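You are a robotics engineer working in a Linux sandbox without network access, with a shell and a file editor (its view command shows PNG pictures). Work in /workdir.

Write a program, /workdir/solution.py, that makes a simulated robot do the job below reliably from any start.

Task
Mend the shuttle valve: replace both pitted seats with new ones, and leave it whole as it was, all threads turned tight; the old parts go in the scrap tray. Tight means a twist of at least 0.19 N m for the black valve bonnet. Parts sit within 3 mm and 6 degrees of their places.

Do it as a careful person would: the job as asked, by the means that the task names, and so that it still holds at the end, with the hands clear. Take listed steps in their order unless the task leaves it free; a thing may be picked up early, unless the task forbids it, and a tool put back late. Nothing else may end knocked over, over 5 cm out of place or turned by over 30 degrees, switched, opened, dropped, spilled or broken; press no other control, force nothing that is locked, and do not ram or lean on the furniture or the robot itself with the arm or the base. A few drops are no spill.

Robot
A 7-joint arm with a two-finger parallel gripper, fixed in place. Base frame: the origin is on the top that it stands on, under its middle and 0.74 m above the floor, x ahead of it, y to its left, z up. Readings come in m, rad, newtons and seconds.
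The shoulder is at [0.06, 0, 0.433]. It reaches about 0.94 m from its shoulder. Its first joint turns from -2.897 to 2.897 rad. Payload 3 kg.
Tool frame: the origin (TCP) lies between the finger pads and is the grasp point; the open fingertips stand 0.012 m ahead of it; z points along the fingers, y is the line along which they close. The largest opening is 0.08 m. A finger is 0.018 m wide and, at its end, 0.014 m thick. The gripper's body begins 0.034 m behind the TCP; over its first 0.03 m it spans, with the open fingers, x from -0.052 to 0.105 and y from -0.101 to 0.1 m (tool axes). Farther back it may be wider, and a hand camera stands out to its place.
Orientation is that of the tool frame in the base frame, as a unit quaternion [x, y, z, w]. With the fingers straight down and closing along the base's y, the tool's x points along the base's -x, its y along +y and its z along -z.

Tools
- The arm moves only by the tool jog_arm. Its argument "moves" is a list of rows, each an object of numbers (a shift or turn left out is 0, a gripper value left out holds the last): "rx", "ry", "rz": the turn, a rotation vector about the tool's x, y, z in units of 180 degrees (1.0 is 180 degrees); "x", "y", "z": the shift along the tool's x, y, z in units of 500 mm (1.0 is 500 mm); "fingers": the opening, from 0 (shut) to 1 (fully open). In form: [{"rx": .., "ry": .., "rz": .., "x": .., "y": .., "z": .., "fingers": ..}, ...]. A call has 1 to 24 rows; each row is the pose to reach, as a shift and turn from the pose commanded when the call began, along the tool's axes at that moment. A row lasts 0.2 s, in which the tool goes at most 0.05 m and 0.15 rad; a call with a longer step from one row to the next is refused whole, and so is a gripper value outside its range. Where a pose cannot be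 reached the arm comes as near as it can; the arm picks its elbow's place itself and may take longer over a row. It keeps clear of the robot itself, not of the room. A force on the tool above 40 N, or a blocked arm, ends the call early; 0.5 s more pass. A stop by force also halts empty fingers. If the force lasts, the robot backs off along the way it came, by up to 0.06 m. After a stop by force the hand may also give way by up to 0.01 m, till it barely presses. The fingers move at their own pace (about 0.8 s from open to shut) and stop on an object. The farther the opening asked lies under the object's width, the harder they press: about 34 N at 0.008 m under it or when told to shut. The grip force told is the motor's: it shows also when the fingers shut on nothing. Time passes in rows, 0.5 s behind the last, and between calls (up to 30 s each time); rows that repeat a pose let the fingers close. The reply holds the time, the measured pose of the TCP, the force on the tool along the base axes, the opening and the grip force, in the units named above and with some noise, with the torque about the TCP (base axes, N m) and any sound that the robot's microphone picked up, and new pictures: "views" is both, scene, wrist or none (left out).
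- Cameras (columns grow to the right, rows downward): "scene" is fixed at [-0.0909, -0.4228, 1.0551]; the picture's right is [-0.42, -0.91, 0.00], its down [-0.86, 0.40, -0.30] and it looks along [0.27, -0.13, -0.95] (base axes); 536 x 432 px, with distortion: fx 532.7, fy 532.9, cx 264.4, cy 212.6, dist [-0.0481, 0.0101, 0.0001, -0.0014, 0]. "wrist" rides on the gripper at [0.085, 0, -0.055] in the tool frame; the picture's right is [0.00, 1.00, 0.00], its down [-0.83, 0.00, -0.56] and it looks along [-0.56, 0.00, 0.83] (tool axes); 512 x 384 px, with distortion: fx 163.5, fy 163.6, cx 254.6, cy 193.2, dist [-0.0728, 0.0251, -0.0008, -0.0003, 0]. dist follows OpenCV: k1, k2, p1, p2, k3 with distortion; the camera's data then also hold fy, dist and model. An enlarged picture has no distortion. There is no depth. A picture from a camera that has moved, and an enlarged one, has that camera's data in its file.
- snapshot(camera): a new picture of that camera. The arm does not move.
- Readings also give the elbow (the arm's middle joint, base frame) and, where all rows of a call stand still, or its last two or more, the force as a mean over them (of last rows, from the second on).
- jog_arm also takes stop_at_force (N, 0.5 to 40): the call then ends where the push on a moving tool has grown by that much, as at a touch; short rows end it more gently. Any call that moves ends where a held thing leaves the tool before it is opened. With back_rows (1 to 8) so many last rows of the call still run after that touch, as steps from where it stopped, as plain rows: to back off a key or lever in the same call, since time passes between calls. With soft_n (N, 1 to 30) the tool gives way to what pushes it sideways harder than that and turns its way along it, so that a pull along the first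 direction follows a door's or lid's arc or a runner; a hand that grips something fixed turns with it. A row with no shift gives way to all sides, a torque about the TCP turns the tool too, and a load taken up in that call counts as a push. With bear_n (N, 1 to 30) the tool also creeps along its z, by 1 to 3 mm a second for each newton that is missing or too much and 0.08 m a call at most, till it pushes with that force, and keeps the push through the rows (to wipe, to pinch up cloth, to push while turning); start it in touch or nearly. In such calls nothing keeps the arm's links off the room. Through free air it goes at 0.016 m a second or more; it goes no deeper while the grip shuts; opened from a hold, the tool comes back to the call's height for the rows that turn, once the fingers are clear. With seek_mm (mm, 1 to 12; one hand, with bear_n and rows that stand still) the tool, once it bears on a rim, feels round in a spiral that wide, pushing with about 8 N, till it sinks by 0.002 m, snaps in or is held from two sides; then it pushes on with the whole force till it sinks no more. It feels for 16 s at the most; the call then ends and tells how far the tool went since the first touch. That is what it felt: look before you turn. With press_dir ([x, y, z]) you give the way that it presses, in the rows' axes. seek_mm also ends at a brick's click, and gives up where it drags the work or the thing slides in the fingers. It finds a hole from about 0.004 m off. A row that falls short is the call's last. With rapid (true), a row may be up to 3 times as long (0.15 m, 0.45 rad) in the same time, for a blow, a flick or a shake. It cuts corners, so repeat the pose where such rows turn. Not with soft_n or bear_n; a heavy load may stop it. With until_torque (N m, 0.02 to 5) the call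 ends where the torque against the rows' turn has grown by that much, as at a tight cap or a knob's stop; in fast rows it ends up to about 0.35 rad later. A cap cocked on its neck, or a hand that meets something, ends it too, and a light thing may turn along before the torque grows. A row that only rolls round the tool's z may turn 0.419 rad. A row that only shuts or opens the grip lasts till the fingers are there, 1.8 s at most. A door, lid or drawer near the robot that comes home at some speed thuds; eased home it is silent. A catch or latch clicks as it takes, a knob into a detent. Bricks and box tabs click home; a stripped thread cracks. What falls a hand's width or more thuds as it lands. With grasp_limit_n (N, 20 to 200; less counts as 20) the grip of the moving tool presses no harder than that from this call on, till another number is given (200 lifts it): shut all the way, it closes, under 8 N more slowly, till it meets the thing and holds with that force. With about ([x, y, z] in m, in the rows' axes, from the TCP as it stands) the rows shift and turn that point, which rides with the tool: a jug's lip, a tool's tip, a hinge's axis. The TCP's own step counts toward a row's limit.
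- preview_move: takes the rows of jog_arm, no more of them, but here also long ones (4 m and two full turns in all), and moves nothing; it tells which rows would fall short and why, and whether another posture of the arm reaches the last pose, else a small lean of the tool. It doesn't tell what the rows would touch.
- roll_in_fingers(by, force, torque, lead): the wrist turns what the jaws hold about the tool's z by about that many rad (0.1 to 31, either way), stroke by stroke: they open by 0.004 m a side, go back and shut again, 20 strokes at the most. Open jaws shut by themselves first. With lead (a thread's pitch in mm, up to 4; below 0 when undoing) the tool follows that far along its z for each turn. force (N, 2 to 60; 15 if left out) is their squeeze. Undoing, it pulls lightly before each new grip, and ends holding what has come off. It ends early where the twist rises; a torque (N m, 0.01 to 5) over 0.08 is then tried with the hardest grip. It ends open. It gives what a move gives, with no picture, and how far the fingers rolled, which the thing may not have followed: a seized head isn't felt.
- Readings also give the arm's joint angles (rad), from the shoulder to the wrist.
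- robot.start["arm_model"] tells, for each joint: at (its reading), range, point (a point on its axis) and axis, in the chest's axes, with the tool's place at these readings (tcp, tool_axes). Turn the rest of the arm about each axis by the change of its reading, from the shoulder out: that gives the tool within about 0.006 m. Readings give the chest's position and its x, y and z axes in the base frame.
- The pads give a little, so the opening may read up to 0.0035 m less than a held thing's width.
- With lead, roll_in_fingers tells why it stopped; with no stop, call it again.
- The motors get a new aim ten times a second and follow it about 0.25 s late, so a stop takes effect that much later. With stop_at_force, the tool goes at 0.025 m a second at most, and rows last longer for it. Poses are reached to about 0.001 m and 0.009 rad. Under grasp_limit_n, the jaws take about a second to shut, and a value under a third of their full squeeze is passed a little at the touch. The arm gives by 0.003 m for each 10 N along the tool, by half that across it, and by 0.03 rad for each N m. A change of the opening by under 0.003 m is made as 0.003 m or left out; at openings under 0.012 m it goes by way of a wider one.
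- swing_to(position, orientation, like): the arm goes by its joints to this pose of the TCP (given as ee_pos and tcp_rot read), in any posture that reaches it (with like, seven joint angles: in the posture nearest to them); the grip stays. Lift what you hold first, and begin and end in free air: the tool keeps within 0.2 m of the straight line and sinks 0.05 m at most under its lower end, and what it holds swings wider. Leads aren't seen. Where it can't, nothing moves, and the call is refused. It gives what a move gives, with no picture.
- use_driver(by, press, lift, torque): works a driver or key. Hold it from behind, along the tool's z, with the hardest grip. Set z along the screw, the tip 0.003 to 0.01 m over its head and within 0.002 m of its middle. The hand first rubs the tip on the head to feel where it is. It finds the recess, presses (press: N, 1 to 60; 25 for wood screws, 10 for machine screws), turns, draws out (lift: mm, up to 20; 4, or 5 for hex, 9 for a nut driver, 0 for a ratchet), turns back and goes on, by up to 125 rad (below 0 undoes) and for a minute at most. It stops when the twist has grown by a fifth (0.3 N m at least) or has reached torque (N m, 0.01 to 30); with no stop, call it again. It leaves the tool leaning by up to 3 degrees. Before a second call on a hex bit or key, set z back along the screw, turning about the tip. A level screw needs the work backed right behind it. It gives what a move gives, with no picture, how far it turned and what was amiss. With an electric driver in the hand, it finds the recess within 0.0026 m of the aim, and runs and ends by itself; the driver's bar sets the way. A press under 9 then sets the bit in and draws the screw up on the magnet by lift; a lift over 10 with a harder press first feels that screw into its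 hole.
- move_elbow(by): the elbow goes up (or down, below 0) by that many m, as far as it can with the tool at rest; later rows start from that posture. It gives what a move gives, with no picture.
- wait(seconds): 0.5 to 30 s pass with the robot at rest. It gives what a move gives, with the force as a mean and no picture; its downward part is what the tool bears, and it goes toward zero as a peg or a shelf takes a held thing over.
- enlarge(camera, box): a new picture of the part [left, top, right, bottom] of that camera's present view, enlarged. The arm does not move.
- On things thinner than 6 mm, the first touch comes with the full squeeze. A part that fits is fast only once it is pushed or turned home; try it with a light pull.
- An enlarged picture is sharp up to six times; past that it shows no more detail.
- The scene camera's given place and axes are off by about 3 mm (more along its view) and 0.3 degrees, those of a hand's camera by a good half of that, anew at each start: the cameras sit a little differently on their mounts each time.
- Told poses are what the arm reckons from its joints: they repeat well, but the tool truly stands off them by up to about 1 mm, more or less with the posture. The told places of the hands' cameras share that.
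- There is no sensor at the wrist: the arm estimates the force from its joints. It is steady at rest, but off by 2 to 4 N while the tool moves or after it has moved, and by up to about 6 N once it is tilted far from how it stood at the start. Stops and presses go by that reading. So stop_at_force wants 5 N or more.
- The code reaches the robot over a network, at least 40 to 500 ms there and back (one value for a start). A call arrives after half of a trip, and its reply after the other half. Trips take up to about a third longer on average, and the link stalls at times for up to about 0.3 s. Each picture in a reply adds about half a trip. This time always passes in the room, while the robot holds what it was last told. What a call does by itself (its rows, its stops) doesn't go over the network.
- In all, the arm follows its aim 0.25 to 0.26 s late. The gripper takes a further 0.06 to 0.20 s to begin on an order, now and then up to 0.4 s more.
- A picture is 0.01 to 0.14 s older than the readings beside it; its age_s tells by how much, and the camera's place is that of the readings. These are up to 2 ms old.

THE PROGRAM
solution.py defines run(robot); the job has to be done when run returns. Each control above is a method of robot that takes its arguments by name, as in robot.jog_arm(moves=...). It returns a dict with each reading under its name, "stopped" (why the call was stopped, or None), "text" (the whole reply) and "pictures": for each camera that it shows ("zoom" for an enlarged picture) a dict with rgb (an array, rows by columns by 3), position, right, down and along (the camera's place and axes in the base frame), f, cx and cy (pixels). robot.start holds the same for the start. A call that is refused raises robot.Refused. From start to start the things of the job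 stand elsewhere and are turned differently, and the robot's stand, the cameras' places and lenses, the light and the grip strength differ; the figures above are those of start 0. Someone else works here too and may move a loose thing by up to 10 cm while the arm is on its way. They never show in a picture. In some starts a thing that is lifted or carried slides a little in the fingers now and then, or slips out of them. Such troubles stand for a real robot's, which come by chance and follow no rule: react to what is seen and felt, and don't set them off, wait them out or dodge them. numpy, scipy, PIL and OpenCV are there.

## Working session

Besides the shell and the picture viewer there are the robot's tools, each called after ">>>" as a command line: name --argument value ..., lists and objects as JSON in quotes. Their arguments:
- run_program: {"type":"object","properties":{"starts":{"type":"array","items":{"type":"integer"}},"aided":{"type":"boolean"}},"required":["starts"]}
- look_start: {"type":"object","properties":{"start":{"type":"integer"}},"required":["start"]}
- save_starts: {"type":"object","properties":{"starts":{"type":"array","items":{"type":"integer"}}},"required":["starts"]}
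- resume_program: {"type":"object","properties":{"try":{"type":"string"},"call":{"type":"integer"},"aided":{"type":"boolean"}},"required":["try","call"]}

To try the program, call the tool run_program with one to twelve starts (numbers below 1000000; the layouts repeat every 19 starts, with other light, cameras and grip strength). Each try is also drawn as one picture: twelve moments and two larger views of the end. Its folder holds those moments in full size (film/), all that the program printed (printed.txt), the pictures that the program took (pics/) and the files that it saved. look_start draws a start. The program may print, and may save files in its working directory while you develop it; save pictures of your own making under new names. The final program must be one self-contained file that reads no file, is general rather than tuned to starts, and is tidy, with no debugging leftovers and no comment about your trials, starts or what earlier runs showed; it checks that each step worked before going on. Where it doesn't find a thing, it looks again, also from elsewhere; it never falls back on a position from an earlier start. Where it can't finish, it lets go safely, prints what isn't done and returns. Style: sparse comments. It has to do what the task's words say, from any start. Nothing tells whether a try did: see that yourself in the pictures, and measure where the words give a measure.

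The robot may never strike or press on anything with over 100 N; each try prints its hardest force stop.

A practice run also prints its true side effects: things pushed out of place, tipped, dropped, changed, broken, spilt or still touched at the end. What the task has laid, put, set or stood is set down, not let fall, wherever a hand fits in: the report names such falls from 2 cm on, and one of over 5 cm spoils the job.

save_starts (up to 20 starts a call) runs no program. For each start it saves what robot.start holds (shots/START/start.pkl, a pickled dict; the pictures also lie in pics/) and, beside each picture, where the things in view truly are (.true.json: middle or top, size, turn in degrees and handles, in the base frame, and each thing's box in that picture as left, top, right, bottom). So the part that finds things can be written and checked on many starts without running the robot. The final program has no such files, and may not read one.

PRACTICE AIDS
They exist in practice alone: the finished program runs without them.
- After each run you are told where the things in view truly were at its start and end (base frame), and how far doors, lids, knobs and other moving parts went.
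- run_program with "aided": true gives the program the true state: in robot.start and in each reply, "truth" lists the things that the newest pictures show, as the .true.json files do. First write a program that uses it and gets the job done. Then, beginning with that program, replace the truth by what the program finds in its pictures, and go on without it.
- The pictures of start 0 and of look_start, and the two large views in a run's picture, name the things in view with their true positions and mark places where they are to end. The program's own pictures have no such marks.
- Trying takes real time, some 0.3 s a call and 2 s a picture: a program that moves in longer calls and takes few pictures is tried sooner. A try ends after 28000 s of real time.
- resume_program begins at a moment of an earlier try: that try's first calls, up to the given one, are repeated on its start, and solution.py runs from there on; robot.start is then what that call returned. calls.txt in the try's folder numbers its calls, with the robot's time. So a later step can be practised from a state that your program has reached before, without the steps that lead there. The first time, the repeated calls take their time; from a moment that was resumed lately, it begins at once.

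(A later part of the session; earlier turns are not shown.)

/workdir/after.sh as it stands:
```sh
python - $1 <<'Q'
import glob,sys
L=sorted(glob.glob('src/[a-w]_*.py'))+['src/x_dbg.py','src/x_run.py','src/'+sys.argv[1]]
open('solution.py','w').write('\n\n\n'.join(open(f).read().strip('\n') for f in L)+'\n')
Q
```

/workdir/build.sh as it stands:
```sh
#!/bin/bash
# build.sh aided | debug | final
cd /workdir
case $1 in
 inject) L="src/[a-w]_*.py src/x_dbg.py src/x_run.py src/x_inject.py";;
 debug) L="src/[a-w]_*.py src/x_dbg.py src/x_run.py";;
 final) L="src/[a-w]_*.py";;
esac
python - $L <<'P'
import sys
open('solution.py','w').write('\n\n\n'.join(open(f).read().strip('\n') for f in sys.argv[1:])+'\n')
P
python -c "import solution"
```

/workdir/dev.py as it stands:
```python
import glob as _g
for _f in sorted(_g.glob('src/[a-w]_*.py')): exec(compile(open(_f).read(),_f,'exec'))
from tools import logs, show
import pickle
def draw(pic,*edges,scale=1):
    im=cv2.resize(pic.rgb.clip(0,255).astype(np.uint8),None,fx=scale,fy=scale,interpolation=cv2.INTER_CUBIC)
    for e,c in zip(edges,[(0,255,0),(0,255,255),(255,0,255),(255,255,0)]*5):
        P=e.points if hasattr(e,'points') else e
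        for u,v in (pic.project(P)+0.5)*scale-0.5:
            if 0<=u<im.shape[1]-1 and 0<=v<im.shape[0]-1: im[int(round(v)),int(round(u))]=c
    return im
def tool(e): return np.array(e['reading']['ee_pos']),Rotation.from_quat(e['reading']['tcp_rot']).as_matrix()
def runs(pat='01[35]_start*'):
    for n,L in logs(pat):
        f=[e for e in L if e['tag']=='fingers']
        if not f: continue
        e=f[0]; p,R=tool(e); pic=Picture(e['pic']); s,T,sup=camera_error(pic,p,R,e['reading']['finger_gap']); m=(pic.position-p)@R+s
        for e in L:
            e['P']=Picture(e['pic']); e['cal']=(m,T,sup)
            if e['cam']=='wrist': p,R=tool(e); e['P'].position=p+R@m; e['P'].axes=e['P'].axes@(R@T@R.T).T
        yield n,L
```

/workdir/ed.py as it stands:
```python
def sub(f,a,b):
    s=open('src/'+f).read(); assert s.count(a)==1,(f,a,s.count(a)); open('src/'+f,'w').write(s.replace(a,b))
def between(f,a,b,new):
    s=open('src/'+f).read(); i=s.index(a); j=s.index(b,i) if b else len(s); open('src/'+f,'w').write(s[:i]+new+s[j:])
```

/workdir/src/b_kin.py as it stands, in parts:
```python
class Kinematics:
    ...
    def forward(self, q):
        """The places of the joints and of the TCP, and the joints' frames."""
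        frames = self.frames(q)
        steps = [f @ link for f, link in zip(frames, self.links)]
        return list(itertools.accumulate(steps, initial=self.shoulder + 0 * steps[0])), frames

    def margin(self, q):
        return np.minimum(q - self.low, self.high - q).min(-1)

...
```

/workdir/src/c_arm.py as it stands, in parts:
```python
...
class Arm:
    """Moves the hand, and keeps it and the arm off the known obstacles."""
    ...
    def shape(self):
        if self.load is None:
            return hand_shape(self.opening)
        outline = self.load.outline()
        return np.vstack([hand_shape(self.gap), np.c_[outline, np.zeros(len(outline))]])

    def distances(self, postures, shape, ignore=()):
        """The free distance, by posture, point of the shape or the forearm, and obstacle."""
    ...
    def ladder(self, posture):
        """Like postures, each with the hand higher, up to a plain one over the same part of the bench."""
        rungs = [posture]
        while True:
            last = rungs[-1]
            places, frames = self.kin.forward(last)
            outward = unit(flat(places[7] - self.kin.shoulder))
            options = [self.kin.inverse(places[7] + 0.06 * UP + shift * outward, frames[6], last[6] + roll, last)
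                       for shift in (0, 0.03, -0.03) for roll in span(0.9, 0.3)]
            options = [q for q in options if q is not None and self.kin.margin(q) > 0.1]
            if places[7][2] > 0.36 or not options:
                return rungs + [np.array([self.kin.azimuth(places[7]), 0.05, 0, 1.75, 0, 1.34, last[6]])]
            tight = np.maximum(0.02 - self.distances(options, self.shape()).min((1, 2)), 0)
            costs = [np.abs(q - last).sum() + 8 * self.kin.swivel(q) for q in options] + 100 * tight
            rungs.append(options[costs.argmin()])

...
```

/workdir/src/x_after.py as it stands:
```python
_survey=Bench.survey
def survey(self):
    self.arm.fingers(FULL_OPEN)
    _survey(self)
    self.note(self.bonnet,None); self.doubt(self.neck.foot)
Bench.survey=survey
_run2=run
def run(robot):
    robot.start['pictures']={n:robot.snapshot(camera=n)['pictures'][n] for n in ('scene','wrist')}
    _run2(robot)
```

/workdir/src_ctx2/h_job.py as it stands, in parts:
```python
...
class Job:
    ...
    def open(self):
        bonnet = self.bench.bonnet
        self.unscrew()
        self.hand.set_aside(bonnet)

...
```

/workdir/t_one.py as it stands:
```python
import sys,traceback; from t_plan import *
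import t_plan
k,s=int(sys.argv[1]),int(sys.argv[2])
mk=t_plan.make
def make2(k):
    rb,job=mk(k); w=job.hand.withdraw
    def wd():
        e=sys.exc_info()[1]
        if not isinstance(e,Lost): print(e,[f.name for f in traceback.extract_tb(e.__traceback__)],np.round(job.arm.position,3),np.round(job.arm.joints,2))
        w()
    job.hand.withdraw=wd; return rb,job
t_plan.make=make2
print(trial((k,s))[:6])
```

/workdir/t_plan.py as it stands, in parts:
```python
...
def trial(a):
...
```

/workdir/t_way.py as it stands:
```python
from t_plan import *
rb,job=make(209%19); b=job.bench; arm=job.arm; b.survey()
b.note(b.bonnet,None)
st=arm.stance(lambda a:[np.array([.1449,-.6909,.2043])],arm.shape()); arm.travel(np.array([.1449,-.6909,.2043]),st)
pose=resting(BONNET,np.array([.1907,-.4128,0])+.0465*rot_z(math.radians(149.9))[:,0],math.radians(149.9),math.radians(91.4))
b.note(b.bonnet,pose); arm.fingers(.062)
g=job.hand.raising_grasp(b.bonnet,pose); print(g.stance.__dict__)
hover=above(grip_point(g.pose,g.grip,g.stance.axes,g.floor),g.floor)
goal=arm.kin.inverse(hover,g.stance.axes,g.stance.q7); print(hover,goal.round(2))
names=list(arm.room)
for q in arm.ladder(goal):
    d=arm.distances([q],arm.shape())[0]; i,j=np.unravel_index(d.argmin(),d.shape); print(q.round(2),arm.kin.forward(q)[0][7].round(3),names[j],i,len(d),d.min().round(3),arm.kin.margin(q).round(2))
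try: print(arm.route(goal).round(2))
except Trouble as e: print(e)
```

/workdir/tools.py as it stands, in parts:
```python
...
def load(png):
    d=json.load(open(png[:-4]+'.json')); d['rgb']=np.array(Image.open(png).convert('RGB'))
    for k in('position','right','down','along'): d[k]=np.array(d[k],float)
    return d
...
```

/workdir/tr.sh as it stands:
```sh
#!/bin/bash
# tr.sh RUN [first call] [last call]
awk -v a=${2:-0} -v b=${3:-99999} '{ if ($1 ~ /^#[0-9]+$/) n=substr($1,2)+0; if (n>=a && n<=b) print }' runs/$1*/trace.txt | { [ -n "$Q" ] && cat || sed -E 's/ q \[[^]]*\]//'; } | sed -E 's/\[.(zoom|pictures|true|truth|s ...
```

```bash
cd /workdir && export OMP_NUM_THREADS=1 OPENBLAS_NUM_THREADS=1; sed -n 30,68p src/b_kin.py; python - <<'P'
from ed import *
sub('c_arm.py','''if q is not None and self.kin.margin(q) > 0.1]''','''if q is not None and self.kin.margin(q) > min(self.kin.margin(last), 0.1)]''')
P
python t_way.py
```

```text
        """How far the points lie outside the ring in which the arm works at ease."""
        radius = apart(points, self.shoulder)
        return np.abs(radius - np.clip(radius, 0.4, 0.63))

    def swivel(self, q):
        """How far the elbow leans out of the upright plane through shoulder and wrist."""
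        places, _ = self.forward(q)
        line, elbow = unit(places[5] - self.shoulder), places[3] - self.shoulder
        return math.asin(min(abs(unit(np.cross(UP, line)) @ unit(elbow - line * (line @ elbow))), 1))

    def inverse(self, position, axes, q7, near=None):
        """The joint angles for a pose with the last joint at q7, or None."""
        upper, fore = self.links[1] + self.links[2], self.links[3]
        hand = axes @ rot_z(-q7)
        reach = position - hand @ (self.links[5] + self.links[6]) - self.shoulder
        a, b = np.linalg.norm(upper), np.linalg.norm(fore)
        bend = (reach @ reach - a * a - b * b) / (2 * a * b)
        if abs(bend) > 0.985:
            return None
        q4 = math.acos(bend) + math.atan2(upper[0], upper[2]) - math.atan2(fore[0], fore[2])
        along = (rot_y(-q4) @ upper + fore)[2]
        x, y, z = hand.T @ reach
        if abs(along) >= math.hypot(x, z):
            return None
        swing = math.acos(along / math.hypot(x, z))
        q6 = wrap(-swing - math.atan2(x, z))
        q5 = math.atan2(y, math.hypot(x, z) * math.sin(swing))
        m = hand @ rot_y(-q6) @ rot_z(-q5) @ rot_y(-q4)
        q1, q2, q3 = math.atan2(m[1, 2], m[0, 2]), math.acos(min(m[2, 2], 1)), math.atan2(m[2, 1], -m[2, 0])
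        options = [(q1, q2, q3), (wrap(q1 + math.pi), -q2, wrap(q3 + math.pi))]
        if q2 < 0.02:
            q1 = self.azimuth(position) if near is None else near[0]
            options = [(q1, 0.0, wrap(math.atan2(m[1, 0], m[0, 0]) - q1))]
        options = [np.array([*o, q4, q5, q6, q7]) for o in options]
        options = [q for q in options if self.margin(q) > 0.02]
        key = (lambda q: abs(q[2])) if near is None else (lambda q: np.abs(q - near).sum())
        return min(options, key=key, default=None)


{'yaw': 5.757841202329294, 'lean': np.float64(0.62), 'q7': 2.029605888418449, 'axes': array([[ 0.7041281 , -0.50151074,  0.50268339],
       [-0.40816878, -0.86515142, -0.29139537],
       [ 0.58103516,  0.        , -0.81387846]])}
[ 0.13014547 -0.37769777  0.12857696] [-2.61  0.75  0.74  2.82 -0.42 -0.35  2.03]
[-2.61  0.75  0.74  2.82 -0.42 -0.35  2.03] [ 0.13  -0.378  0.128] bonnet 0 140 0.072 0.05
[ 0.18 -0.66 -1.92  2.92  0.06 -0.2   1.73] [ 0.13  -0.377  0.188] stand 16 140 0.118 0.12
[-0.06 -0.56 -1.55  2.87  0.25  0.01  1.73] [ 0.135 -0.407  0.248] mast 125 140 0.126 0.17
[-0.31 -0.47 -1.21  2.78  0.4   0.22  1.73] [ 0.141 -0.436  0.308] mast 125 140 0.092 0.26
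[-0.59 -0.38 -0.88  2.65  0.53  0.42  1.73] [ 0.146 -0.465  0.368] mast 125 140 0.082 0.35
[-1.39  0.05  0.    1.75  0.    1.34  1.73] [ 0.165 -0.57   0.531] mast 125 140 0.226 0.35
there is no clear way for the arm
```

```bash
cd /workdir && export OMP_NUM_THREADS=1 OPENBLAS_NUM_THREADS=1; python - <<'P'
from ed import *
sub('c_arm.py','''for shift in (0, 0.03, -0.03) for roll''','''for shift in (0, 0.03, -0.03, 0.06) for roll''')
P
python t_way.py | tail -9
```

```text
[-2.78  0.68  1.15  2.74  0.14 -0.13  1.73] [ 0.141 -0.436  0.188] bonnet 0 140 0.132 0.08
[-2.44  0.27  1.03  2.49  1.13  0.29  1.13] [ 0.151 -0.495  0.248] old upper seat 13 140 0.136 0.42
[-2.31  0.21  0.89  2.34  0.88  0.43  1.43] [ 0.162 -0.554  0.308] old upper seat 0 140 0.177 0.55
[-2.13 -0.07  0.66  2.4   1.    0.65  1.43] [ 0.156 -0.525  0.368] mast 125 140 0.191 0.63
[-1.39  0.05  0.    1.75  0.    1.34  1.43] [ 0.165 -0.57   0.531] mast 125 140 0.225 0.65
[[-1.94  0.5   0.51  2.05  0.57  0.55  0.54]
 [-2.44  0.27  1.03  2.49  1.13  0.29  1.13]
 [-2.52  0.51  0.88  2.66  0.36 -0.03  1.58]
 [-2.61  0.75  0.74  2.82 -0.42 -0.35  2.03]]
```

```bash
cd /workdir && export OMP_NUM_THREADS=1 OPENBLAS_NUM_THREADS=1; python t_plan.py; sed -i 's/self.note(self.bonnet,None); self.doubt(self.neck.foot)/[self.note(t,None) for t in (self.bonnet,self.shuttle,*self.old)]; self.old[1].last=self.tray.foot; self.shuttle.last=self.holder.foot/' src/x_after.py; ./after.sh x_after.py
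```

```text
12 0 ok  201 14 ['taking the shuttle out: there is no clear way for the arm']
19 of 19 max time 15
```

>>> resume_program --try "033_start208" --call 153 --aided true

```text
start 208: the program ran to its end; ended at 783 s after 290 calls; force stops 0; side effects: none; picture: runs/039_start208/film.png
truly, at the start (base frame, m): new seat middle [0.4, 0.52, 0.011], turned 31.0 degrees; new seat middle [0.197, 0.761, 0.011], turned 106.0 degrees; black valve bonnet middle [0.195, 0.36, 0.099], turned -90.0 degrees; red bonnet cap middle [0.195, 0.36, 0.139], turned -90.0 degrees; scrap tray top [0.058, 0.604, 0.004], turned 139.0 degrees; scrap tray middle [0.058, 0.604, 0.014], turned 139.0 degrees
truly, at the end (base frame, m): black valve bonnet middle [0.195, 0.36, 0.099], turned -80.0 degrees; red bonnet cap middle [0.195, 0.36, 0.139], turned -80.0 degrees; pitted seat middle [0.087, 0.575, 0.015], turned -57.0 degrees; pitted seat middle [0.041, 0.62, 0.015], turned -60.0 degrees; scrap tray top [0.058, 0.604, 0.004], turned 139.0 degrees; scrap tray middle [0.058, 0.604, 0.014], turned 139.0 degrees
found new lower seat [400.0, 520.0, 11.0] tilt 0 # 38
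found new upper seat [197.0, 761.0, 11.0] tilt 0 # 46
found bonnet [40.0, 400.0, 46.0] tilt 0 # 54
found shuttle [185.0, 540.0, 25.0] tilt 0 # 62
found old lower seat [196.0, 362.0, 72.0] tilt 31 # 71
found old upper seat [41.0, 620.0, 15.0] tilt 0 # 80
found new lower seat [385.0, 470.0, 11.0] tilt 0 # 118
The valve is mended.
```

```bash
cd /workdir && export OMP_NUM_THREADS=1 OPENBLAS_NUM_THREADS=1; diff src/c_arm.py src_033/c_arm.py; python t_one.py 12 0; cp src/c_arm.py /tmp/c_new.py; cp src_033/c_arm.py src/c_arm.py; echo old; python t_one.py 12 0; cp /tmp/c_new.py src/c_arm.py
```

```text
138,139c138,139
<                        for shift in (0, 0.03, -0.03, 0.06) for roll in span(0.9, 0.3)]
<             options = [q for q in options if q is not None and self.kin.margin(q) > min(self.kin.margin(last), 0.1)]
---
>                        for shift in (0, 0.03, -0.03) for roll in span(0.9, 0.3)]
>             options = [q for q in options if q is not None and self.kin.margin(q) > 0.1]
there is no clear way for the arm ['achieve', 'step', 'take', 'pick', 'travel', 'route'] [ 0.286 -0.2    0.132] [-1.13  0.24  0.15  2.88 -1.01  0.04 -1.82]
there is no clear way for the arm ['achieve', 'review', 'review', 'inspect', 'travel', 'route'] [ 0.145 -0.69   0.232] [-1.45  0.68  0.    1.6  -0.    0.86  0.12]
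(12, 0, 'ok', '', 201, 12)
old
(12, 0, 'ok', '', 198, 11)
```

```bash
cd /workdir && export OMP_NUM_THREADS=1 OPENBLAS_NUM_THREADS=1; cat > t_way2.py <<'P'
import sys; from t_plan import *
r0=Arm.route; seen=[]
def route(self,goal):
    try: return r0(self,goal)
    except Trouble:
        if not seen:
            seen.append(1); names=list(self.room)
            for L in (self.ladder(self.joints),self.ladder(goal)):
                for a,q in zip([L[0]]+L,L):
                    d=self.distances(np.linspace(a,q,9),self.shape()).min(0); i,j=np.unravel_index(d.argmin(),d.shape); print(q.round(2),self.kin.forward(q)[0][7].round(3),names[j],i,d.min().round(3),self.kin.margin(q).round(2))
                print()
        raise
Arm.route=route
print(trial((int(sys.argv[1]),int(sys.argv[2])))[:6])
P
python t_way2.py 12 0
```

```text
[-1.13  0.24  0.15  2.88 -1.01  0.04 -1.82] [ 0.286 -0.2    0.132] stand 32 0.063 0.15
[-1.86  0.07  1.08  2.84 -0.21  0.28 -2.42] [ 0.331 -0.24   0.192] leaflet 117 0.021 0.2
[-1.98 -0.11  1.29  2.65  0.21  0.53 -2.72] [ 0.376 -0.28   0.252] leaflet 116 -0.012 0.38
[-2.17 -0.14  1.45  2.43  0.2   0.74 -2.72] [ 0.42  -0.32   0.312] leaflet 118 0.016 0.61
[-2.09 -0.16  1.35  2.27  0.2   0.92 -2.72] [ 0.443 -0.34   0.372] leaflet 0 0.034 0.77
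[-0.73  0.05  0.    1.75  0.    1.34 -2.72] [ 0.493 -0.385  0.531] leaflet 0 0.094 0.92

[-1.45  0.74  0.    1.6  -0.    0.8  -1.8 ] [ 0.145 -0.69   0.196] shuttle 4 0.077 0.99
[-1.45  0.64  0.    1.6  -0.    0.9  -1.8 ] [ 0.145 -0.69   0.256] shuttle 4 0.077 1.09
[-1.45  0.56  0.    1.57 -0.    1.01 -1.8 ] [ 0.145 -0.69   0.316] shuttle 0 0.137 1.17
[-1.45  0.5   0.    1.51 -0.    1.13 -1.8 ] [ 0.144 -0.69   0.376] shuttle 0 0.197 1.23
[-1.45  0.05  0.    1.75  0.    1.34 -1.8 ] [ 0.13  -0.575  0.531] mast 125 0.219 1.29

(12, 0, 'ok', '', 201, 12)
```

```bash
cd /workdir && export OMP_NUM_THREADS=1 OPENBLAS_NUM_THREADS=1; python - <<'P'
from ed import *
sub('c_arm.py','''            tight = np.maximum(0.02 - self.distances(options, self.shape()).min((1, 2)), 0)
''','''            free = np.min([self.distances(qs, self.shape()).min((1, 2)) for qs in np.linspace(last, options, 5)[1:]], 0)
            tight = np.maximum(0.02 - free, 0)
''')
P
awk 'length>120' src/[a-w]_*.py; python t_way2.py 12 0; python t_way.py | tail -3; python t_plan.py; (python t_plan.py 1 7 > /tmp/drop.txt 2>&1 &) ; sleep 420; cat /tmp/drop.txt
```

```text
(12, 0, 'ok', '', 195, 13)
 [-2.44  0.27  1.03  2.49  1.13  0.29  1.13]
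 [-2.52  0.51  0.88  2.66  0.36 -0.03  1.58]
 [-2.61  0.75  0.74  2.82 -0.42 -0.35  2.03]]
19 of 19 max time 14
```

```bash
cd /workdir; for i in $(seq 55); do pgrep -f "t_plan.py 1 7" >/dev/null || break; sleep 10; done; pgrep -fa t_plan | head -3; cut -c1-220 /tmp/drop.txt
```

```text
0 3 FAIL putting the old upper seat in the tray: the hand cannot get at the old upper seat old upper seat at [0.15 0.12] r=0.87 64 4 
1 1205 FAIL fitting the shuttle: the hand cannot get at the shuttle shuttle at [0.11 0.03] r=0.81 117 15 
4 4801 FAIL taking the shuttle out: the hand cannot get at the shuttle shuttle at [0.01 0.06] r=0.31 82 36 
4 4802 FAIL fitting the bonnet: the hand cannot get at the bonnet bonnet at [-0.05  0.08] r=0.34 158 35 
4 4803 FAIL putting the old upper seat in the tray: the hand cannot get at the old upper seat old upper seat at [-0.01  0.07] r=0.31 71 36 
5 6001 FAIL taking the shuttle out: the parts do not stay in their places shuttle at [ 0.03 -0.06] r=0.34 903 436 
5 6003 FAIL putting the old upper seat in the tray: the parts do not stay in their places old upper seat at [ 0.11 -0.06] r=0.26 931 333 
5 6004 FAIL fitting the new upper seat: the hand cannot get at the new upper seat new upper seat at [-0.42  0.22] r=0.86 146 7 
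6 7204 FAIL fitting the new upper seat: the hand cannot get at the new upper seat new upper seat at [-0.53 -0.17] r=0.85 145 10 
8 9605 FAIL fitting the shuttle: the hand cannot get at the shuttle shuttle at [ 0.1  -0.01] r=0.31 116 41 
10 12002 FAIL fitting the bonnet: the hand cannot get at the bonnet bonnet at [0.12 0.07] r=0.82 145 12 
103 of 114 max time 436
```

```bash
cd /workdir && rm -f src/x_after.py.bak; ./build.sh debug && cp -r src src_040; tail -3 solution.py
```

```text
    robot=Spy(robot); _SPY[:]=[robot]
    try: _run(robot)
    finally: robot.save()
```

>>> run_program --starts '[300,301,302,303,304,305,306,307,308,309,310,311]' --aided true

```text
start 300: the program ran to its end; ended at 580 s after 343 calls; force stops 0; side effects: none; picture: runs/040_start300/film.png
truly, at the start (base frame, m): new seat middle [0.295, 0.168, 0.011], turned -159.0 degrees; new seat middle [0.273, 0.227, 0.011], turned 29.0 degrees; black valve bonnet middle [0.527, 0.449, 0.099], turned 45.0 degrees; red bonnet cap middle [0.527, 0.449, 0.139], turned 45.0 degrees; scrap tray top [0.501, 0.192, 0.004], turned 111.0 degrees; shuttle valve leaflet middle [0.204, 0.534, 0.133], turned 53.0 degrees
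truly, at the end (base frame, m): black valve bonnet middle [0.527, 0.449, 0.099], turned 140.0 degrees; red bonnet cap middle [0.527, 0.449, 0.139], turned 140.0 degrees; pitted seat middle [0.514, 0.157, 0.015], turned -4.0 degrees; pitted seat middle [0.49, 0.225, 0.015], turned 36.0 degrees; scrap tray top [0.501, 0.192, 0.004], turned 111.0 degrees; scrap tray middle [0.501, 0.192, 0.014], turned 111.0 degrees; shuttle valve leaflet middle [0.204, 0.534, 0.133], turned 53.0 degrees
The valve is mended.

start 301: the program ran to its end; ended at 599 s after 331 calls; force stops 0; side effects: none; picture: runs/040_start301/film.png
truly, at the start (base frame, m): new seat middle [0.125, 0.788, 0.011], turned -47.0 degrees; new seat middle [0.18, 0.487, 0.011], turned -22.0 degrees; black valve bonnet middle [0.145, 0.36, 0.099], turned -90.0 degrees; red bonnet cap middle [0.145, 0.36, 0.139], turned -90.0 degrees; scrap tray top [0.298, 0.634, 0.004], turned -174.0 degrees
truly, at the end (base frame, m): black valve bonnet middle [0.145, 0.36, 0.099], turned 30.0 degrees; red bonnet cap middle [0.145, 0.36, 0.139], turned 30.0 degrees; pitted seat middle [0.278, 0.603, 0.015], turned -154.0 degrees; pitted seat middle [0.275, 0.632, 0.015], turned -114.0 degrees; scrap tray top [0.298, 0.634, 0.004], turned -174.0 degrees; scrap tray middle [0.298, 0.634, 0.014], turned -174.0 degrees; shuttle valve leaflet middle [0.57, 0.492, 0.133], turned -93.0 degrees
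The valve is mended.

start 302: the program ran to its end; ended at 643 s after 354 calls; force stops 0; side effects: none; picture: runs/040_start302/film.png
truly, at the start (base frame, m): new seat middle [0.182, -0.468, 0.011], turned -46.0 degrees; new seat middle [0.109, -0.263, 0.011], turned -24.0 degrees; black valve bonnet middle [0.145, -0.69, 0.099], turned -90.0 degrees; red bonnet cap middle [0.145, -0.69, 0.139], turned -90.0 degrees; scrap tray top [0.21, -0.304, 0.004], turned -89.0 degrees
truly, at the end (base frame, m): black valve bonnet middle [0.145, -0.69, 0.099], turned 10.0 degrees; red bonnet cap middle [0.145, -0.69, 0.139], turned 10.0 degrees; pitted seat middle [0.181, -0.33, 0.015], turned -70.0 degrees; pitted seat middle [0.224, -0.33, 0.015], turned -70.0 degrees; scrap tray top [0.21, -0.304, 0.004], turned -89.0 degrees; scrap tray middle [0.21, -0.304, 0.014], turned -89.0 degrees; shuttle valve leaflet middle [0.462, -0.601, 0.133], turned -87.0 degrees
The valve is mended.

start 303: the program ran to its end; ended at 566 s after 330 calls; force stops 0; side effects: none; picture: runs/040_start303/film.png
truly, at the start (base frame, m): new seat middle [0.4, 0.52, 0.011], turned 31.0 degrees; new seat middle [0.197, 0.761, 0.011], turned 106.0 degrees; black valve bonnet middle [0.195, 0.36, 0.099], turned -90.0 degrees; red bonnet cap middle [0.195, 0.36, 0.139], turned -90.0 degrees; scrap tray top [0.058, 0.604, 0.004], turned 139.0 degrees; shuttle valve leaflet middle [0.589, 0.593, 0.133], turned -102.0 degrees
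truly, at the end (base frame, m): black valve bonnet middle [0.195, 0.36, 0.099], turned 50.0 degrees; red bonnet cap middle [0.195, 0.36, 0.139], turned 50.0 degrees; pitted seat middle [0.086, 0.58, 0.015], turned -141.0 degrees; pitted seat middle [0.04, 0.62, 0.015], turned -60.0 degrees; scrap tray top [0.058, 0.604, 0.004], turned 139.0 degrees; scrap tray middle [0.058, 0.604, 0.014], turned 139.0 degrees
The valve is mended.

start 304: the program ran to its end; ended at 727 s after 430 calls; force stops 1, the hardest at 40 N; side effects: none; picture: runs/040_start304/film.png
truly, at the start (base frame, m): new seat middle [0.02, -0.413, 0.011], turned -48.0 degrees; new seat middle [0.147, -0.275, 0.011], turned 82.0 degrees; black valve bonnet middle [0.145, -0.69, 0.099], turned -90.0 degrees; red bonnet cap middle [0.145, -0.69, 0.139], turned -90.0 degrees; scrap tray top [0.287, -0.236, 0.004], turned -125.0 degrees
truly, at the end (base frame, m): black valve bonnet middle [0.145, -0.69, 0.099], turned 30.0 degrees; red bonnet cap middle [0.145, -0.69, 0.139], turned 30.0 degrees; pitted seat middle [0.301, -0.216, 0.015], turned -125.0 degrees; pitted seat middle [0.285, -0.264, 0.015], turned -65.0 degrees; scrap tray top [0.287, -0.236, 0.004], turned -125.0 degrees; scrap tray middle [0.287, -0.236, 0.014], turned -125.0 degrees; shuttle valve leaflet middle [0.489, -0.419, 0.133], turned -90.0 degrees
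found bonnet [144.0, -690.0, 106.0] tilt 0 # 84
!! pick shuttle a part slipped out of the fingers # 233
found shuttle [134.0, -510.0, 25.0] tilt 0 # 242
!! pick shuttle a part slipped out of the fingers # 254
found shuttle [139.0, -512.0, 34.0] tilt 28 # 266
The valve is mended.

start 305: the program ran to its end; ended at 610 s after 325 calls; force stops 0; side effects: none; picture: runs/040_start305/film.png
truly, at the start (base frame, m): new seat middle [0.326, 0.539, 0.011], turned -98.0 degrees; new seat middle [0.287, 0.302, 0.011], turned 118.0 degrees; black valve bonnet middle [0.255, 0.69, 0.099], turned 90.0 degrees; red bonnet cap middle [0.255, 0.69, 0.139], turned 90.0 degrees; scrap tray top [0.272, 0.19, 0.004], turned 22.0 degrees; scrap tray middle [0.272, 0.19, 0.014], turned 22.0 degrees
truly, at the end (base frame, m): black valve bonnet middle [0.255, 0.69, 0.099], turned 70.0 degrees; red bonnet cap middle [0.255, 0.69, 0.139], turned 70.0 degrees; pitted seat middle [0.305, 0.172, 0.015], turned 97.0 degrees; pitted seat middle [0.316, 0.208, 0.015], turned -19.0 degrees; scrap tray top [0.272, 0.19, 0.004], turned 22.0 degrees; scrap tray middle [0.272, 0.19, 0.014], turned 22.0 degrees
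The valve is mended.

start 306: the program ran to its end; ended at 703 s after 334 calls; force stops 0; side effects: none; picture: runs/040_start306/film.png
truly, at the start (base frame, m): new seat middle [0.631, 0.073, 0.011], turned 37.0 degrees; new seat middle [0.427, 0.103, 0.011], turned 108.0 degrees; black valve bonnet middle [0.64, 0.195, 0.099], turned 0.0 degrees; red bonnet cap middle [0.64, 0.195, 0.139], turned 0.0 degrees; scrap tray top [0.156, 0.278, 0.004], turned -118.0 degrees
truly, at the end (base frame, m): black valve bonnet middle [0.64, 0.195, 0.099], turned -10.0 degrees; red bonnet cap middle [0.64, 0.195, 0.139], turned -10.0 degrees; pitted seat middle [0.162, 0.288, 0.015], turned 134.0 degrees; pitted seat middle [0.179, 0.321, 0.015], turned 133.0 degrees; scrap tray top [0.156, 0.278, 0.004], turned -118.0 degrees; scrap tray middle [0.156, 0.278, 0.014], turned -118.0 degrees
The valve is mended.

start 307: the program ran to its end; ended at 805 s after 467 calls; force stops 0; side effects: none; picture: runs/040_start307/film.png
truly, at the start (base frame, m): new seat middle [0.165, -0.337, 0.011], turned 86.0 degrees; new seat middle [0.179, -0.421, 0.011], turned 98.0 degrees; black valve bonnet middle [0.145, -0.69, 0.099], turned -90.0 degrees; red bonnet cap middle [0.145, -0.69, 0.139], turned -90.0 degrees; scrap tray top [0.002, -0.33, 0.004], turned -62.0 degrees; scrap tray middle [0.002, -0.33, 0.014], turned -62.0 degrees
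truly, at the end (base frame, m): black valve bonnet middle [0.145, -0.69, 0.099], turned 20.0 degrees; red bonnet cap middle [0.145, -0.69, 0.139], turned 20.0 degrees; pitted seat middle [-0.027, -0.331, 0.015], turned -82.0 degrees; pitted seat middle [0.013, -0.352, 0.015], turned -170.0 degrees; scrap tray top [0.002, -0.33, 0.004], turned -62.0 degrees; scrap tray middle [0.002, -0.33, 0.014], turned -62.0 degrees; shuttle valve leaflet middle [0.389, -0.593, 0.133], turned -83.0 degrees
!! insert new upper seat a part slipped out of the fingers # 219
found new upper seat [213.0, -598.0, 12.0] tilt 90 # 228
!! pick new upper seat a part slipped out of the fingers # 245
found new upper seat [213.0, -602.0, 12.0] tilt 90 # 269
!! set_aside new upper seat a part slipped out of the fingers # 310
found new upper seat [200.0, -420.0, 11.0] tilt 0 # 320
The valve is mended.

start 308: the program ran to its end; ended at 588 s after 322 calls; force stops 0; side effects: none; picture: runs/040_start308/film.png
truly, at the start (base frame, m): new seat middle [0.59, 0.411, 0.011], turned -178.0 degrees; new seat middle [0.435, 0.241, 0.011], turned 9.0 degrees; black valve bonnet middle [0.31, 0.255, 0.099], turned 180.0 degrees; red bonnet cap middle [0.31, 0.255, 0.139], turned 180.0 degrees; scrap tray top [0.862, 0.18, 0.004], turned -15.0 degrees
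truly, at the end (base frame, m): black valve bonnet middle [0.31, 0.255, 0.099], turned -170.0 degrees; red bonnet cap middle [0.31, 0.255, 0.139], turned -170.0 degrees; pitted seat middle [0.831, 0.159, 0.015], turned 95.0 degrees; pitted seat middle [0.814, 0.192, 0.015], turned 34.0 degrees; scrap tray top [0.862, 0.18, 0.004], turned -15.0 degrees; scrap tray middle [0.862, 0.18, 0.014], turned -15.0 degrees; shuttle valve leaflet middle [0.453, -0.015, 0.133], turned 169.0 degrees
The valve is mended.

start 309: the program ran to its end; ended at 651 s after 342 calls; force stops 0; side effects: none; picture: runs/040_start309/film.png
truly, at the start (base frame, m): new seat middle [0.17, 0.615, 0.011], turned 39.0 degrees; new seat middle [0.315, 0.659, 0.011], turned 33.0 degrees; black valve bonnet middle [0.195, 0.36, 0.099], turned -90.0 degrees; red bonnet cap middle [0.195, 0.36, 0.139], turned -90.0 degrees; scrap tray top [0.329, 0.545, 0.004], turned -85.0 degrees
truly, at the end (base frame, m): black valve bonnet middle [0.195, 0.36, 0.099], turned -130.0 degrees; red bonnet cap middle [0.195, 0.36, 0.139], turned -130.0 degrees; pitted seat middle [0.327, 0.568, 0.015], turned -125.0 degrees; pitted seat middle [0.334, 0.496, 0.015], turned -103.0 degrees; scrap tray top [0.329, 0.545, 0.004], turned -85.0 degrees; scrap tray middle [0.329, 0.545, 0.014], turned -85.0 degrees; shuttle valve leaflet middle [0.575, 0.54, 0.133], turned -83.0 degrees
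found new lower seat [243.0, 575.0, 11.0] tilt 0 # 162
The valve is mended.

start 310: the program ran to its end; ended at 563 s after 322 calls; force stops 0; side effects: none; picture: runs/040_start310/film.png
truly, at the start (base frame, m): new seat middle [0.663, 0.446, 0.011], turned -9.0 degrees; new seat middle [0.637, 0.522, 0.011], turned -95.0 degrees; black valve bonnet middle [0.392, 0.117, 0.099], turned -135.0 degrees; red bonnet cap middle [0.392, 0.117, 0.139], turned -135.0 degrees; scrap tray top [0.844, 0.347, 0.004], turned -138.0 degrees; shuttle valve leaflet middle [0.843, 0.036, 0.133], turned -124.0 degrees
truly, at the end (base frame, m): black valve bonnet middle [0.392, 0.117, 0.099], turned -130.0 degrees; red bonnet cap middle [0.392, 0.117, 0.139], turned -130.0 degrees; pitted seat middle [0.847, 0.299, 0.015], turned -105.0 degrees; pitted seat middle [0.811, 0.315, 0.015], turned -15.0 degrees; scrap tray top [0.845, 0.341, 0.004], turned -138.0 degrees; scrap tray middle [0.845, 0.341, 0.014], turned -138.0 degrees; shuttle valve leaflet middle [0.843, 0.036, 0.133], turned -124.0 degrees
The valve is mended.

start 311: the program ran to its end; ended at 649 s after 319 calls; force stops 0; side effects: none; picture: runs/040_start311/film.png
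truly, at the start (base frame, m): new seat middle [0.526, 0.077, 0.011], turned 111.0 degrees; new seat middle [0.349, 0.264, 0.011], turned -167.0 degrees; black valve bonnet middle [0.392, 0.117, 0.099], turned -135.0 degrees; red bonnet cap middle [0.392, 0.117, 0.139], turned -135.0 degrees; scrap tray top [0.806, 0.404, 0.004], turned 80.0 degrees
truly, at the end (base frame, m): black valve bonnet middle [0.392, 0.117, 0.099], turned 0.0 degrees; red bonnet cap middle [0.392, 0.117, 0.139], turned 0.0 degrees; pitted seat middle [0.805, 0.424, 0.015], turned -99.0 degrees; pitted seat middle [0.78, 0.384, 0.015], turned -84.0 degrees; scrap tray top [0.806, 0.404, 0.004], turned 80.0 degrees; scrap tray middle [0.806, 0.404, 0.014], turned 80.0 degrees; shuttle valve leaflet middle [0.815, 0.098, 0.133], turned -130.0 degrees
The valve is mended.
```

```bash
cd /workdir && python - <<'P'
import pickle,numpy as np
L=pickle.load(open('runs/040_start310/log.pkl','rb')); last=None
for e in L:
    for t in e['truth'] or []:
        if t['name']=='scrap tray':
            c=tuple(t.get('top') or t.get('centre'))[:2]
            if c!=last: print(e['n'],c,t.get('yaw')); last=c
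P
grep -n "== discard" runs/040_start310/trace.txt; awk '/== discard/{c=1} /== pick/{c=0} c' runs/040_start310/trace.txt | grep -v wait | sed -E 's/ q \[[^]]*\]//; s/, /,/g; s/ t [0-9.]+ / /' | cut -c1-140; echo; grep -n "stopped" runs/040_start304/trace.txt | grep -v "by as much\|left the tool" | cut -c1-250
```

```text
3 (0.844, 0.347) -138.0
150 (0.845, 0.341) -138.0
109:== discard old upper seat
167:== discard old lower seat
== discard old upper seat
  #92 swing [0.6424,0.248,0.1846] F [-0.5,-0.1,0.0] Mz -0.11 g 0.0234  
  #93 swing [0.8063,0.315,0.1282] F [-2.2,0.7,0.7] Mz -0.12 g 0.0234  
     match SEAT sup 0.75 foot [809.4,317.7,113.2] d [-0.1,-0.1,4.8] tilt 17.2 yaw -138.5 g/b 1.57 
     match SEAT sup 0.75 foot [809.3,317.6,113.1] d [-0.1,-0.1,-0.1] tilt 17.1 yaw -138.5 g/b 1.57 
     match TRAY sup 0.45 foot [844.2,347.5,0.0] d [1.0,0.1,-0.0] tilt 0.0 yaw 41.9 g/b 1.12 
== lower   
  #97 jog_a [0.8082,0.3145,0.0549] F [-0.9,0.9,0.4] Mz -0.07 g 0.0234  
  #98 jog_a [0.8078,0.315,0.0248] F [0.0,0.2,-0.3] Mz -0.05 g 0.0234  
  #99 jog_a [0.8074,0.315,0.0225] F [-0.1,1.0,2.0] Mz -0.04 g 0.0234  
== let_go old upper seat 
  #100 jog_a [0.8081,0.3149,0.0215] F [-0.5,0.4,1.9] Mz -0.07 g 0.0383  
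  #101 jog_a [0.8073,0.315,0.0608] F [-0.5,1.2,0.7] Mz 0.01 g 0.0383  
     match SEAT sup 0.69 foot [810.2,320.8,4.1] d [1.7,5.5,0.1] tilt 0.0 yaw -138.8 g/b 1.59 
  #103 jog_a [0.8072,0.3142,0.1319] F [-1.1,0.5,0.6] Mz -0.01 g 0.0383  
== discard old lower seat
  #140 swing [0.6569,0.2356,0.1619] F [-2.1,1.9,1.3] Mz -0.06 g 0.0231  
  #141 swing [0.8314,0.3014,0.135] F [0.2,-0.5,-0.8] Mz 0.1 g 0.0231  
     match SEAT sup 0.79 foot [840.8,303.3,114.8] d [-0.1,-0.0,4.8] tilt 25.8 yaw -168.3 g/b 1.60 
     match SEAT sup 0.79 foot [840.9,303.4,115.0] d [0.1,0.0,0.2] tilt 25.9 yaw -168.3 g/b 1.60 
     match TRAY sup 0.56 foot [844.6,347.3,-0.1] d [0.4,-0.2,-0.1] tilt 0.0 yaw 41.9 g/b 1.13 
== lower   
  #145 jog_a [0.8314,0.3018,0.061] F [-0.2,0.7,0.4] Mz 0.05 g 0.0231  
  #146 jog_a [0.8318,0.3014,0.0435] F [0.2,0.7,1.2] Mz 0.02 g 0.0231  
  #147 jog_a [0.8323,0.3014,0.043] F [-0.7,0.7,5.4] Mz -0.02 g 0.0231  
== let_go old lower seat 
  #148 jog_a [0.8324,0.3019,0.0429] F [1.4,2.4,5.1] Mz 0.04 g 0.038  
  #149 jog_a [0.832,0.3002,0.0604] F [-1.0,1.8,-0.9] Mz -0.17 g 0.038  
     match SEAT sup 0.70 foot [847.0,299.6,4.0] d [10.5,-2.8,0.0] tilt 0.0 yaw -168.5 g/b 1.61 
  #151 jog_a [0.8317,0.301,0.1322] F [-0.4,0.8,1.3] Mz 0.08 g 0.038  

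264:  #216 jog_a t 381.1 [0.1448, -0.6895, 0.0798] F [0.1, 1.3, -0.3] Mz -0.26 g 0.0232 q [-1.44, 0.98, -0.0, 1.51, -0.0, 0.65, -1.1] stopped in row 2: the force on the tool passed its limit at  ['the tool went since the first touch: [-0.0002, 0.0007
```

```bash
cd /workdir && W=330 ./tr.sh 040_start304 207 222 | grep -v wait; grep -h "the tool went since" runs/0[34]*/trace.txt | sed -E 's/ q \[[^]]*\]//; s/, /,/g; s/ t [0-9.]+ / /' | cut -c1-260 | head -30
```

```text
 #207 jog_a [0.1449,-0.691,0.119] F [-1.7,0.5,0.4] g 0.0232  
 match SEAT sup 0.82 foot [144.6,-691.2,96.2] d [-0.1,-0.2,4.7] tilt 0.1 yaw 0.1 g/b 1.00 
 match SEAT sup 0.82 foot [144.5,-691.1,96.2] d [-0.1,0.0,0.1] tilt 0.1 yaw 0.1 g/b 1.00 
 match NECK sup 0.76 foot [144.2,-690.1,53.9] d [0.0,0.7,-0.1] tilt 0.0 yaw -90.0 g/b 0.99 
== lower  
 #210 jog_a [0.1441,-0.6891,0.0969] F [-2.2,-0.4,-0.1] g 0.0232  
 #211 jog_a [0.1448,-0.69,0.086] F [-0.1,1.1,0.4] g 0.0232 stopped in row 7: the force on the tool changed by as much a 
 #213 jog_a [0.1448,-0.69,0.0887] F [-0.5,1.5,-1.0] g 0.0232  
 #214 jog_a [0.145,-0.6902,0.0859] F [-0.9,1.9,0.0] g 0.0232 stopped in row 3: the force on the tool changed by as much a 
 #216 jog_a [0.1448,-0.6895,0.0798] F [0.1,1.3,-0.3] g 0.0232 stopped in row 2: the force on the tool passed its limit at  ['the tool went since the first touch: [-0.0002,0.0007,-0.006]']
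== let_go new lower seat 
 #218 jog_a [0.1448,-0.6897,0.08] F [-0.4,1.1,-0.3] g 0.038  
 #219 jog_a [0.1451,-0.6891,0.1148] F [-1.3,0.1,-1.0] g 0.038  
 match SEAT sup 0.78 foot [144.4,-689.5,57.4] d [0.2,0.6,-0.6] tilt 0.0 yaw 0.1 g/b 1.00 
 #221 jog_a [0.1446,-0.6892,0.1689] F [-1.4,0.3,-0.6] g 0.038  
== pick shuttle 
 #222 jog_a [0.1447,-0.689,0.1699] F [-1.6,0.9,-0.9] g 0.03  
  #178 jog_a [0.3104,0.255,0.081] F [-0.5,-0.4,0.3] Mz -0.02 g 0.0224 stopped in row 2: it sank and bears again,or is held from t ['the tool went since the first touch: [-0.0012,0.0001,0.0001]']
  #212 jog_a [0.1454,-0.6896,0.08] F [-0.5,-1.3,1.1] Mz 0.08 g 0.0226 stopped in row 2: it sank and bears again,or is held from t ['the tool went since the first touch: [0.0001,0.0008,-0.0064]']
  #262 jog_a [0.1446,0.3094,0.0804] F [-0.2,1.0,0.7] Mz 0.03 g 0.0229 stopped in row 2: it sank and bears again,or is held from t ['the tool went since the first touch: [-0.0003,-0.0009,-0.0079]']
  #175 jog_a [0.1455,0.36,0.0803] F [2.1,-0.9,0.4] Mz -0.02 g 0.0225 stopped in row 2: it sank and bears again,or is held from t ['the tool went since the first touch: [-0.0002,-0.001,0.0002]']
  #189 jog_a [0.1443,-0.6901,0.0803] F [0.6,-0.6,0.7] Mz 0.15 g 0.023 stopped in row 2: it sank and bears again,or is held from t ['the tool went since the first touch: [-0.0001,0.0007,0.0001]']
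  #174 jog_a [0.1444,0.3595,0.0809] F [-0.7,-1.4,2.9] Mz 0.01 g 0.0227 stopped in row 2: it sank and bears again,or is held from t ['the tool went since the first touch: [-0.0003,-0.0011,0.0001]']
  #328 jog_a [0.2553,0.6897,0.128] F [0.7,0.5,-1.4] Mz 0.18 g 0.0359 stopped in row 2: it sank and bears again,or is held from t ['the tool went since the first touch: [0.0,0.0,0.0]']
  #189 jog_a [0.6416,0.1957,0.0814] F [0.5,-0.9,0.0] Mz -0.02 g 0.023 stopped in row 2: it sank and bears again,or is held from t ['the tool went since the first touch: [-0.0008,0.0,-0.0064]']
  #181 jog_a [0.1442,0.3593,0.0805] F [-2.5,-2.2,-2.2] Mz 0.02 g 0.0224 stopped in row 2: it sank and bears again,or is held from t ['the tool went since the first touch: [-0.0005,-0.0008,0.0002]']
  #192 jog_a [0.1442,-0.6897,0.0794] F [1.7,1.4,-0.2] Mz -0.03 g 0.0232 stopped in row 2: it sank and bears again,or is held from t ['the tool went since the first touch: [-0.0002,0.0005,-0.0061]']
  #216 jog_a [0.1448,-0.6895,0.0798] F [0.1,1.3,-0.3] Mz -0.26 g 0.0232 stopped in row 2: the force on the tool passed its limit at  ['the tool went since the first touch: [-0.0002,0.0007,-0.006]']
```

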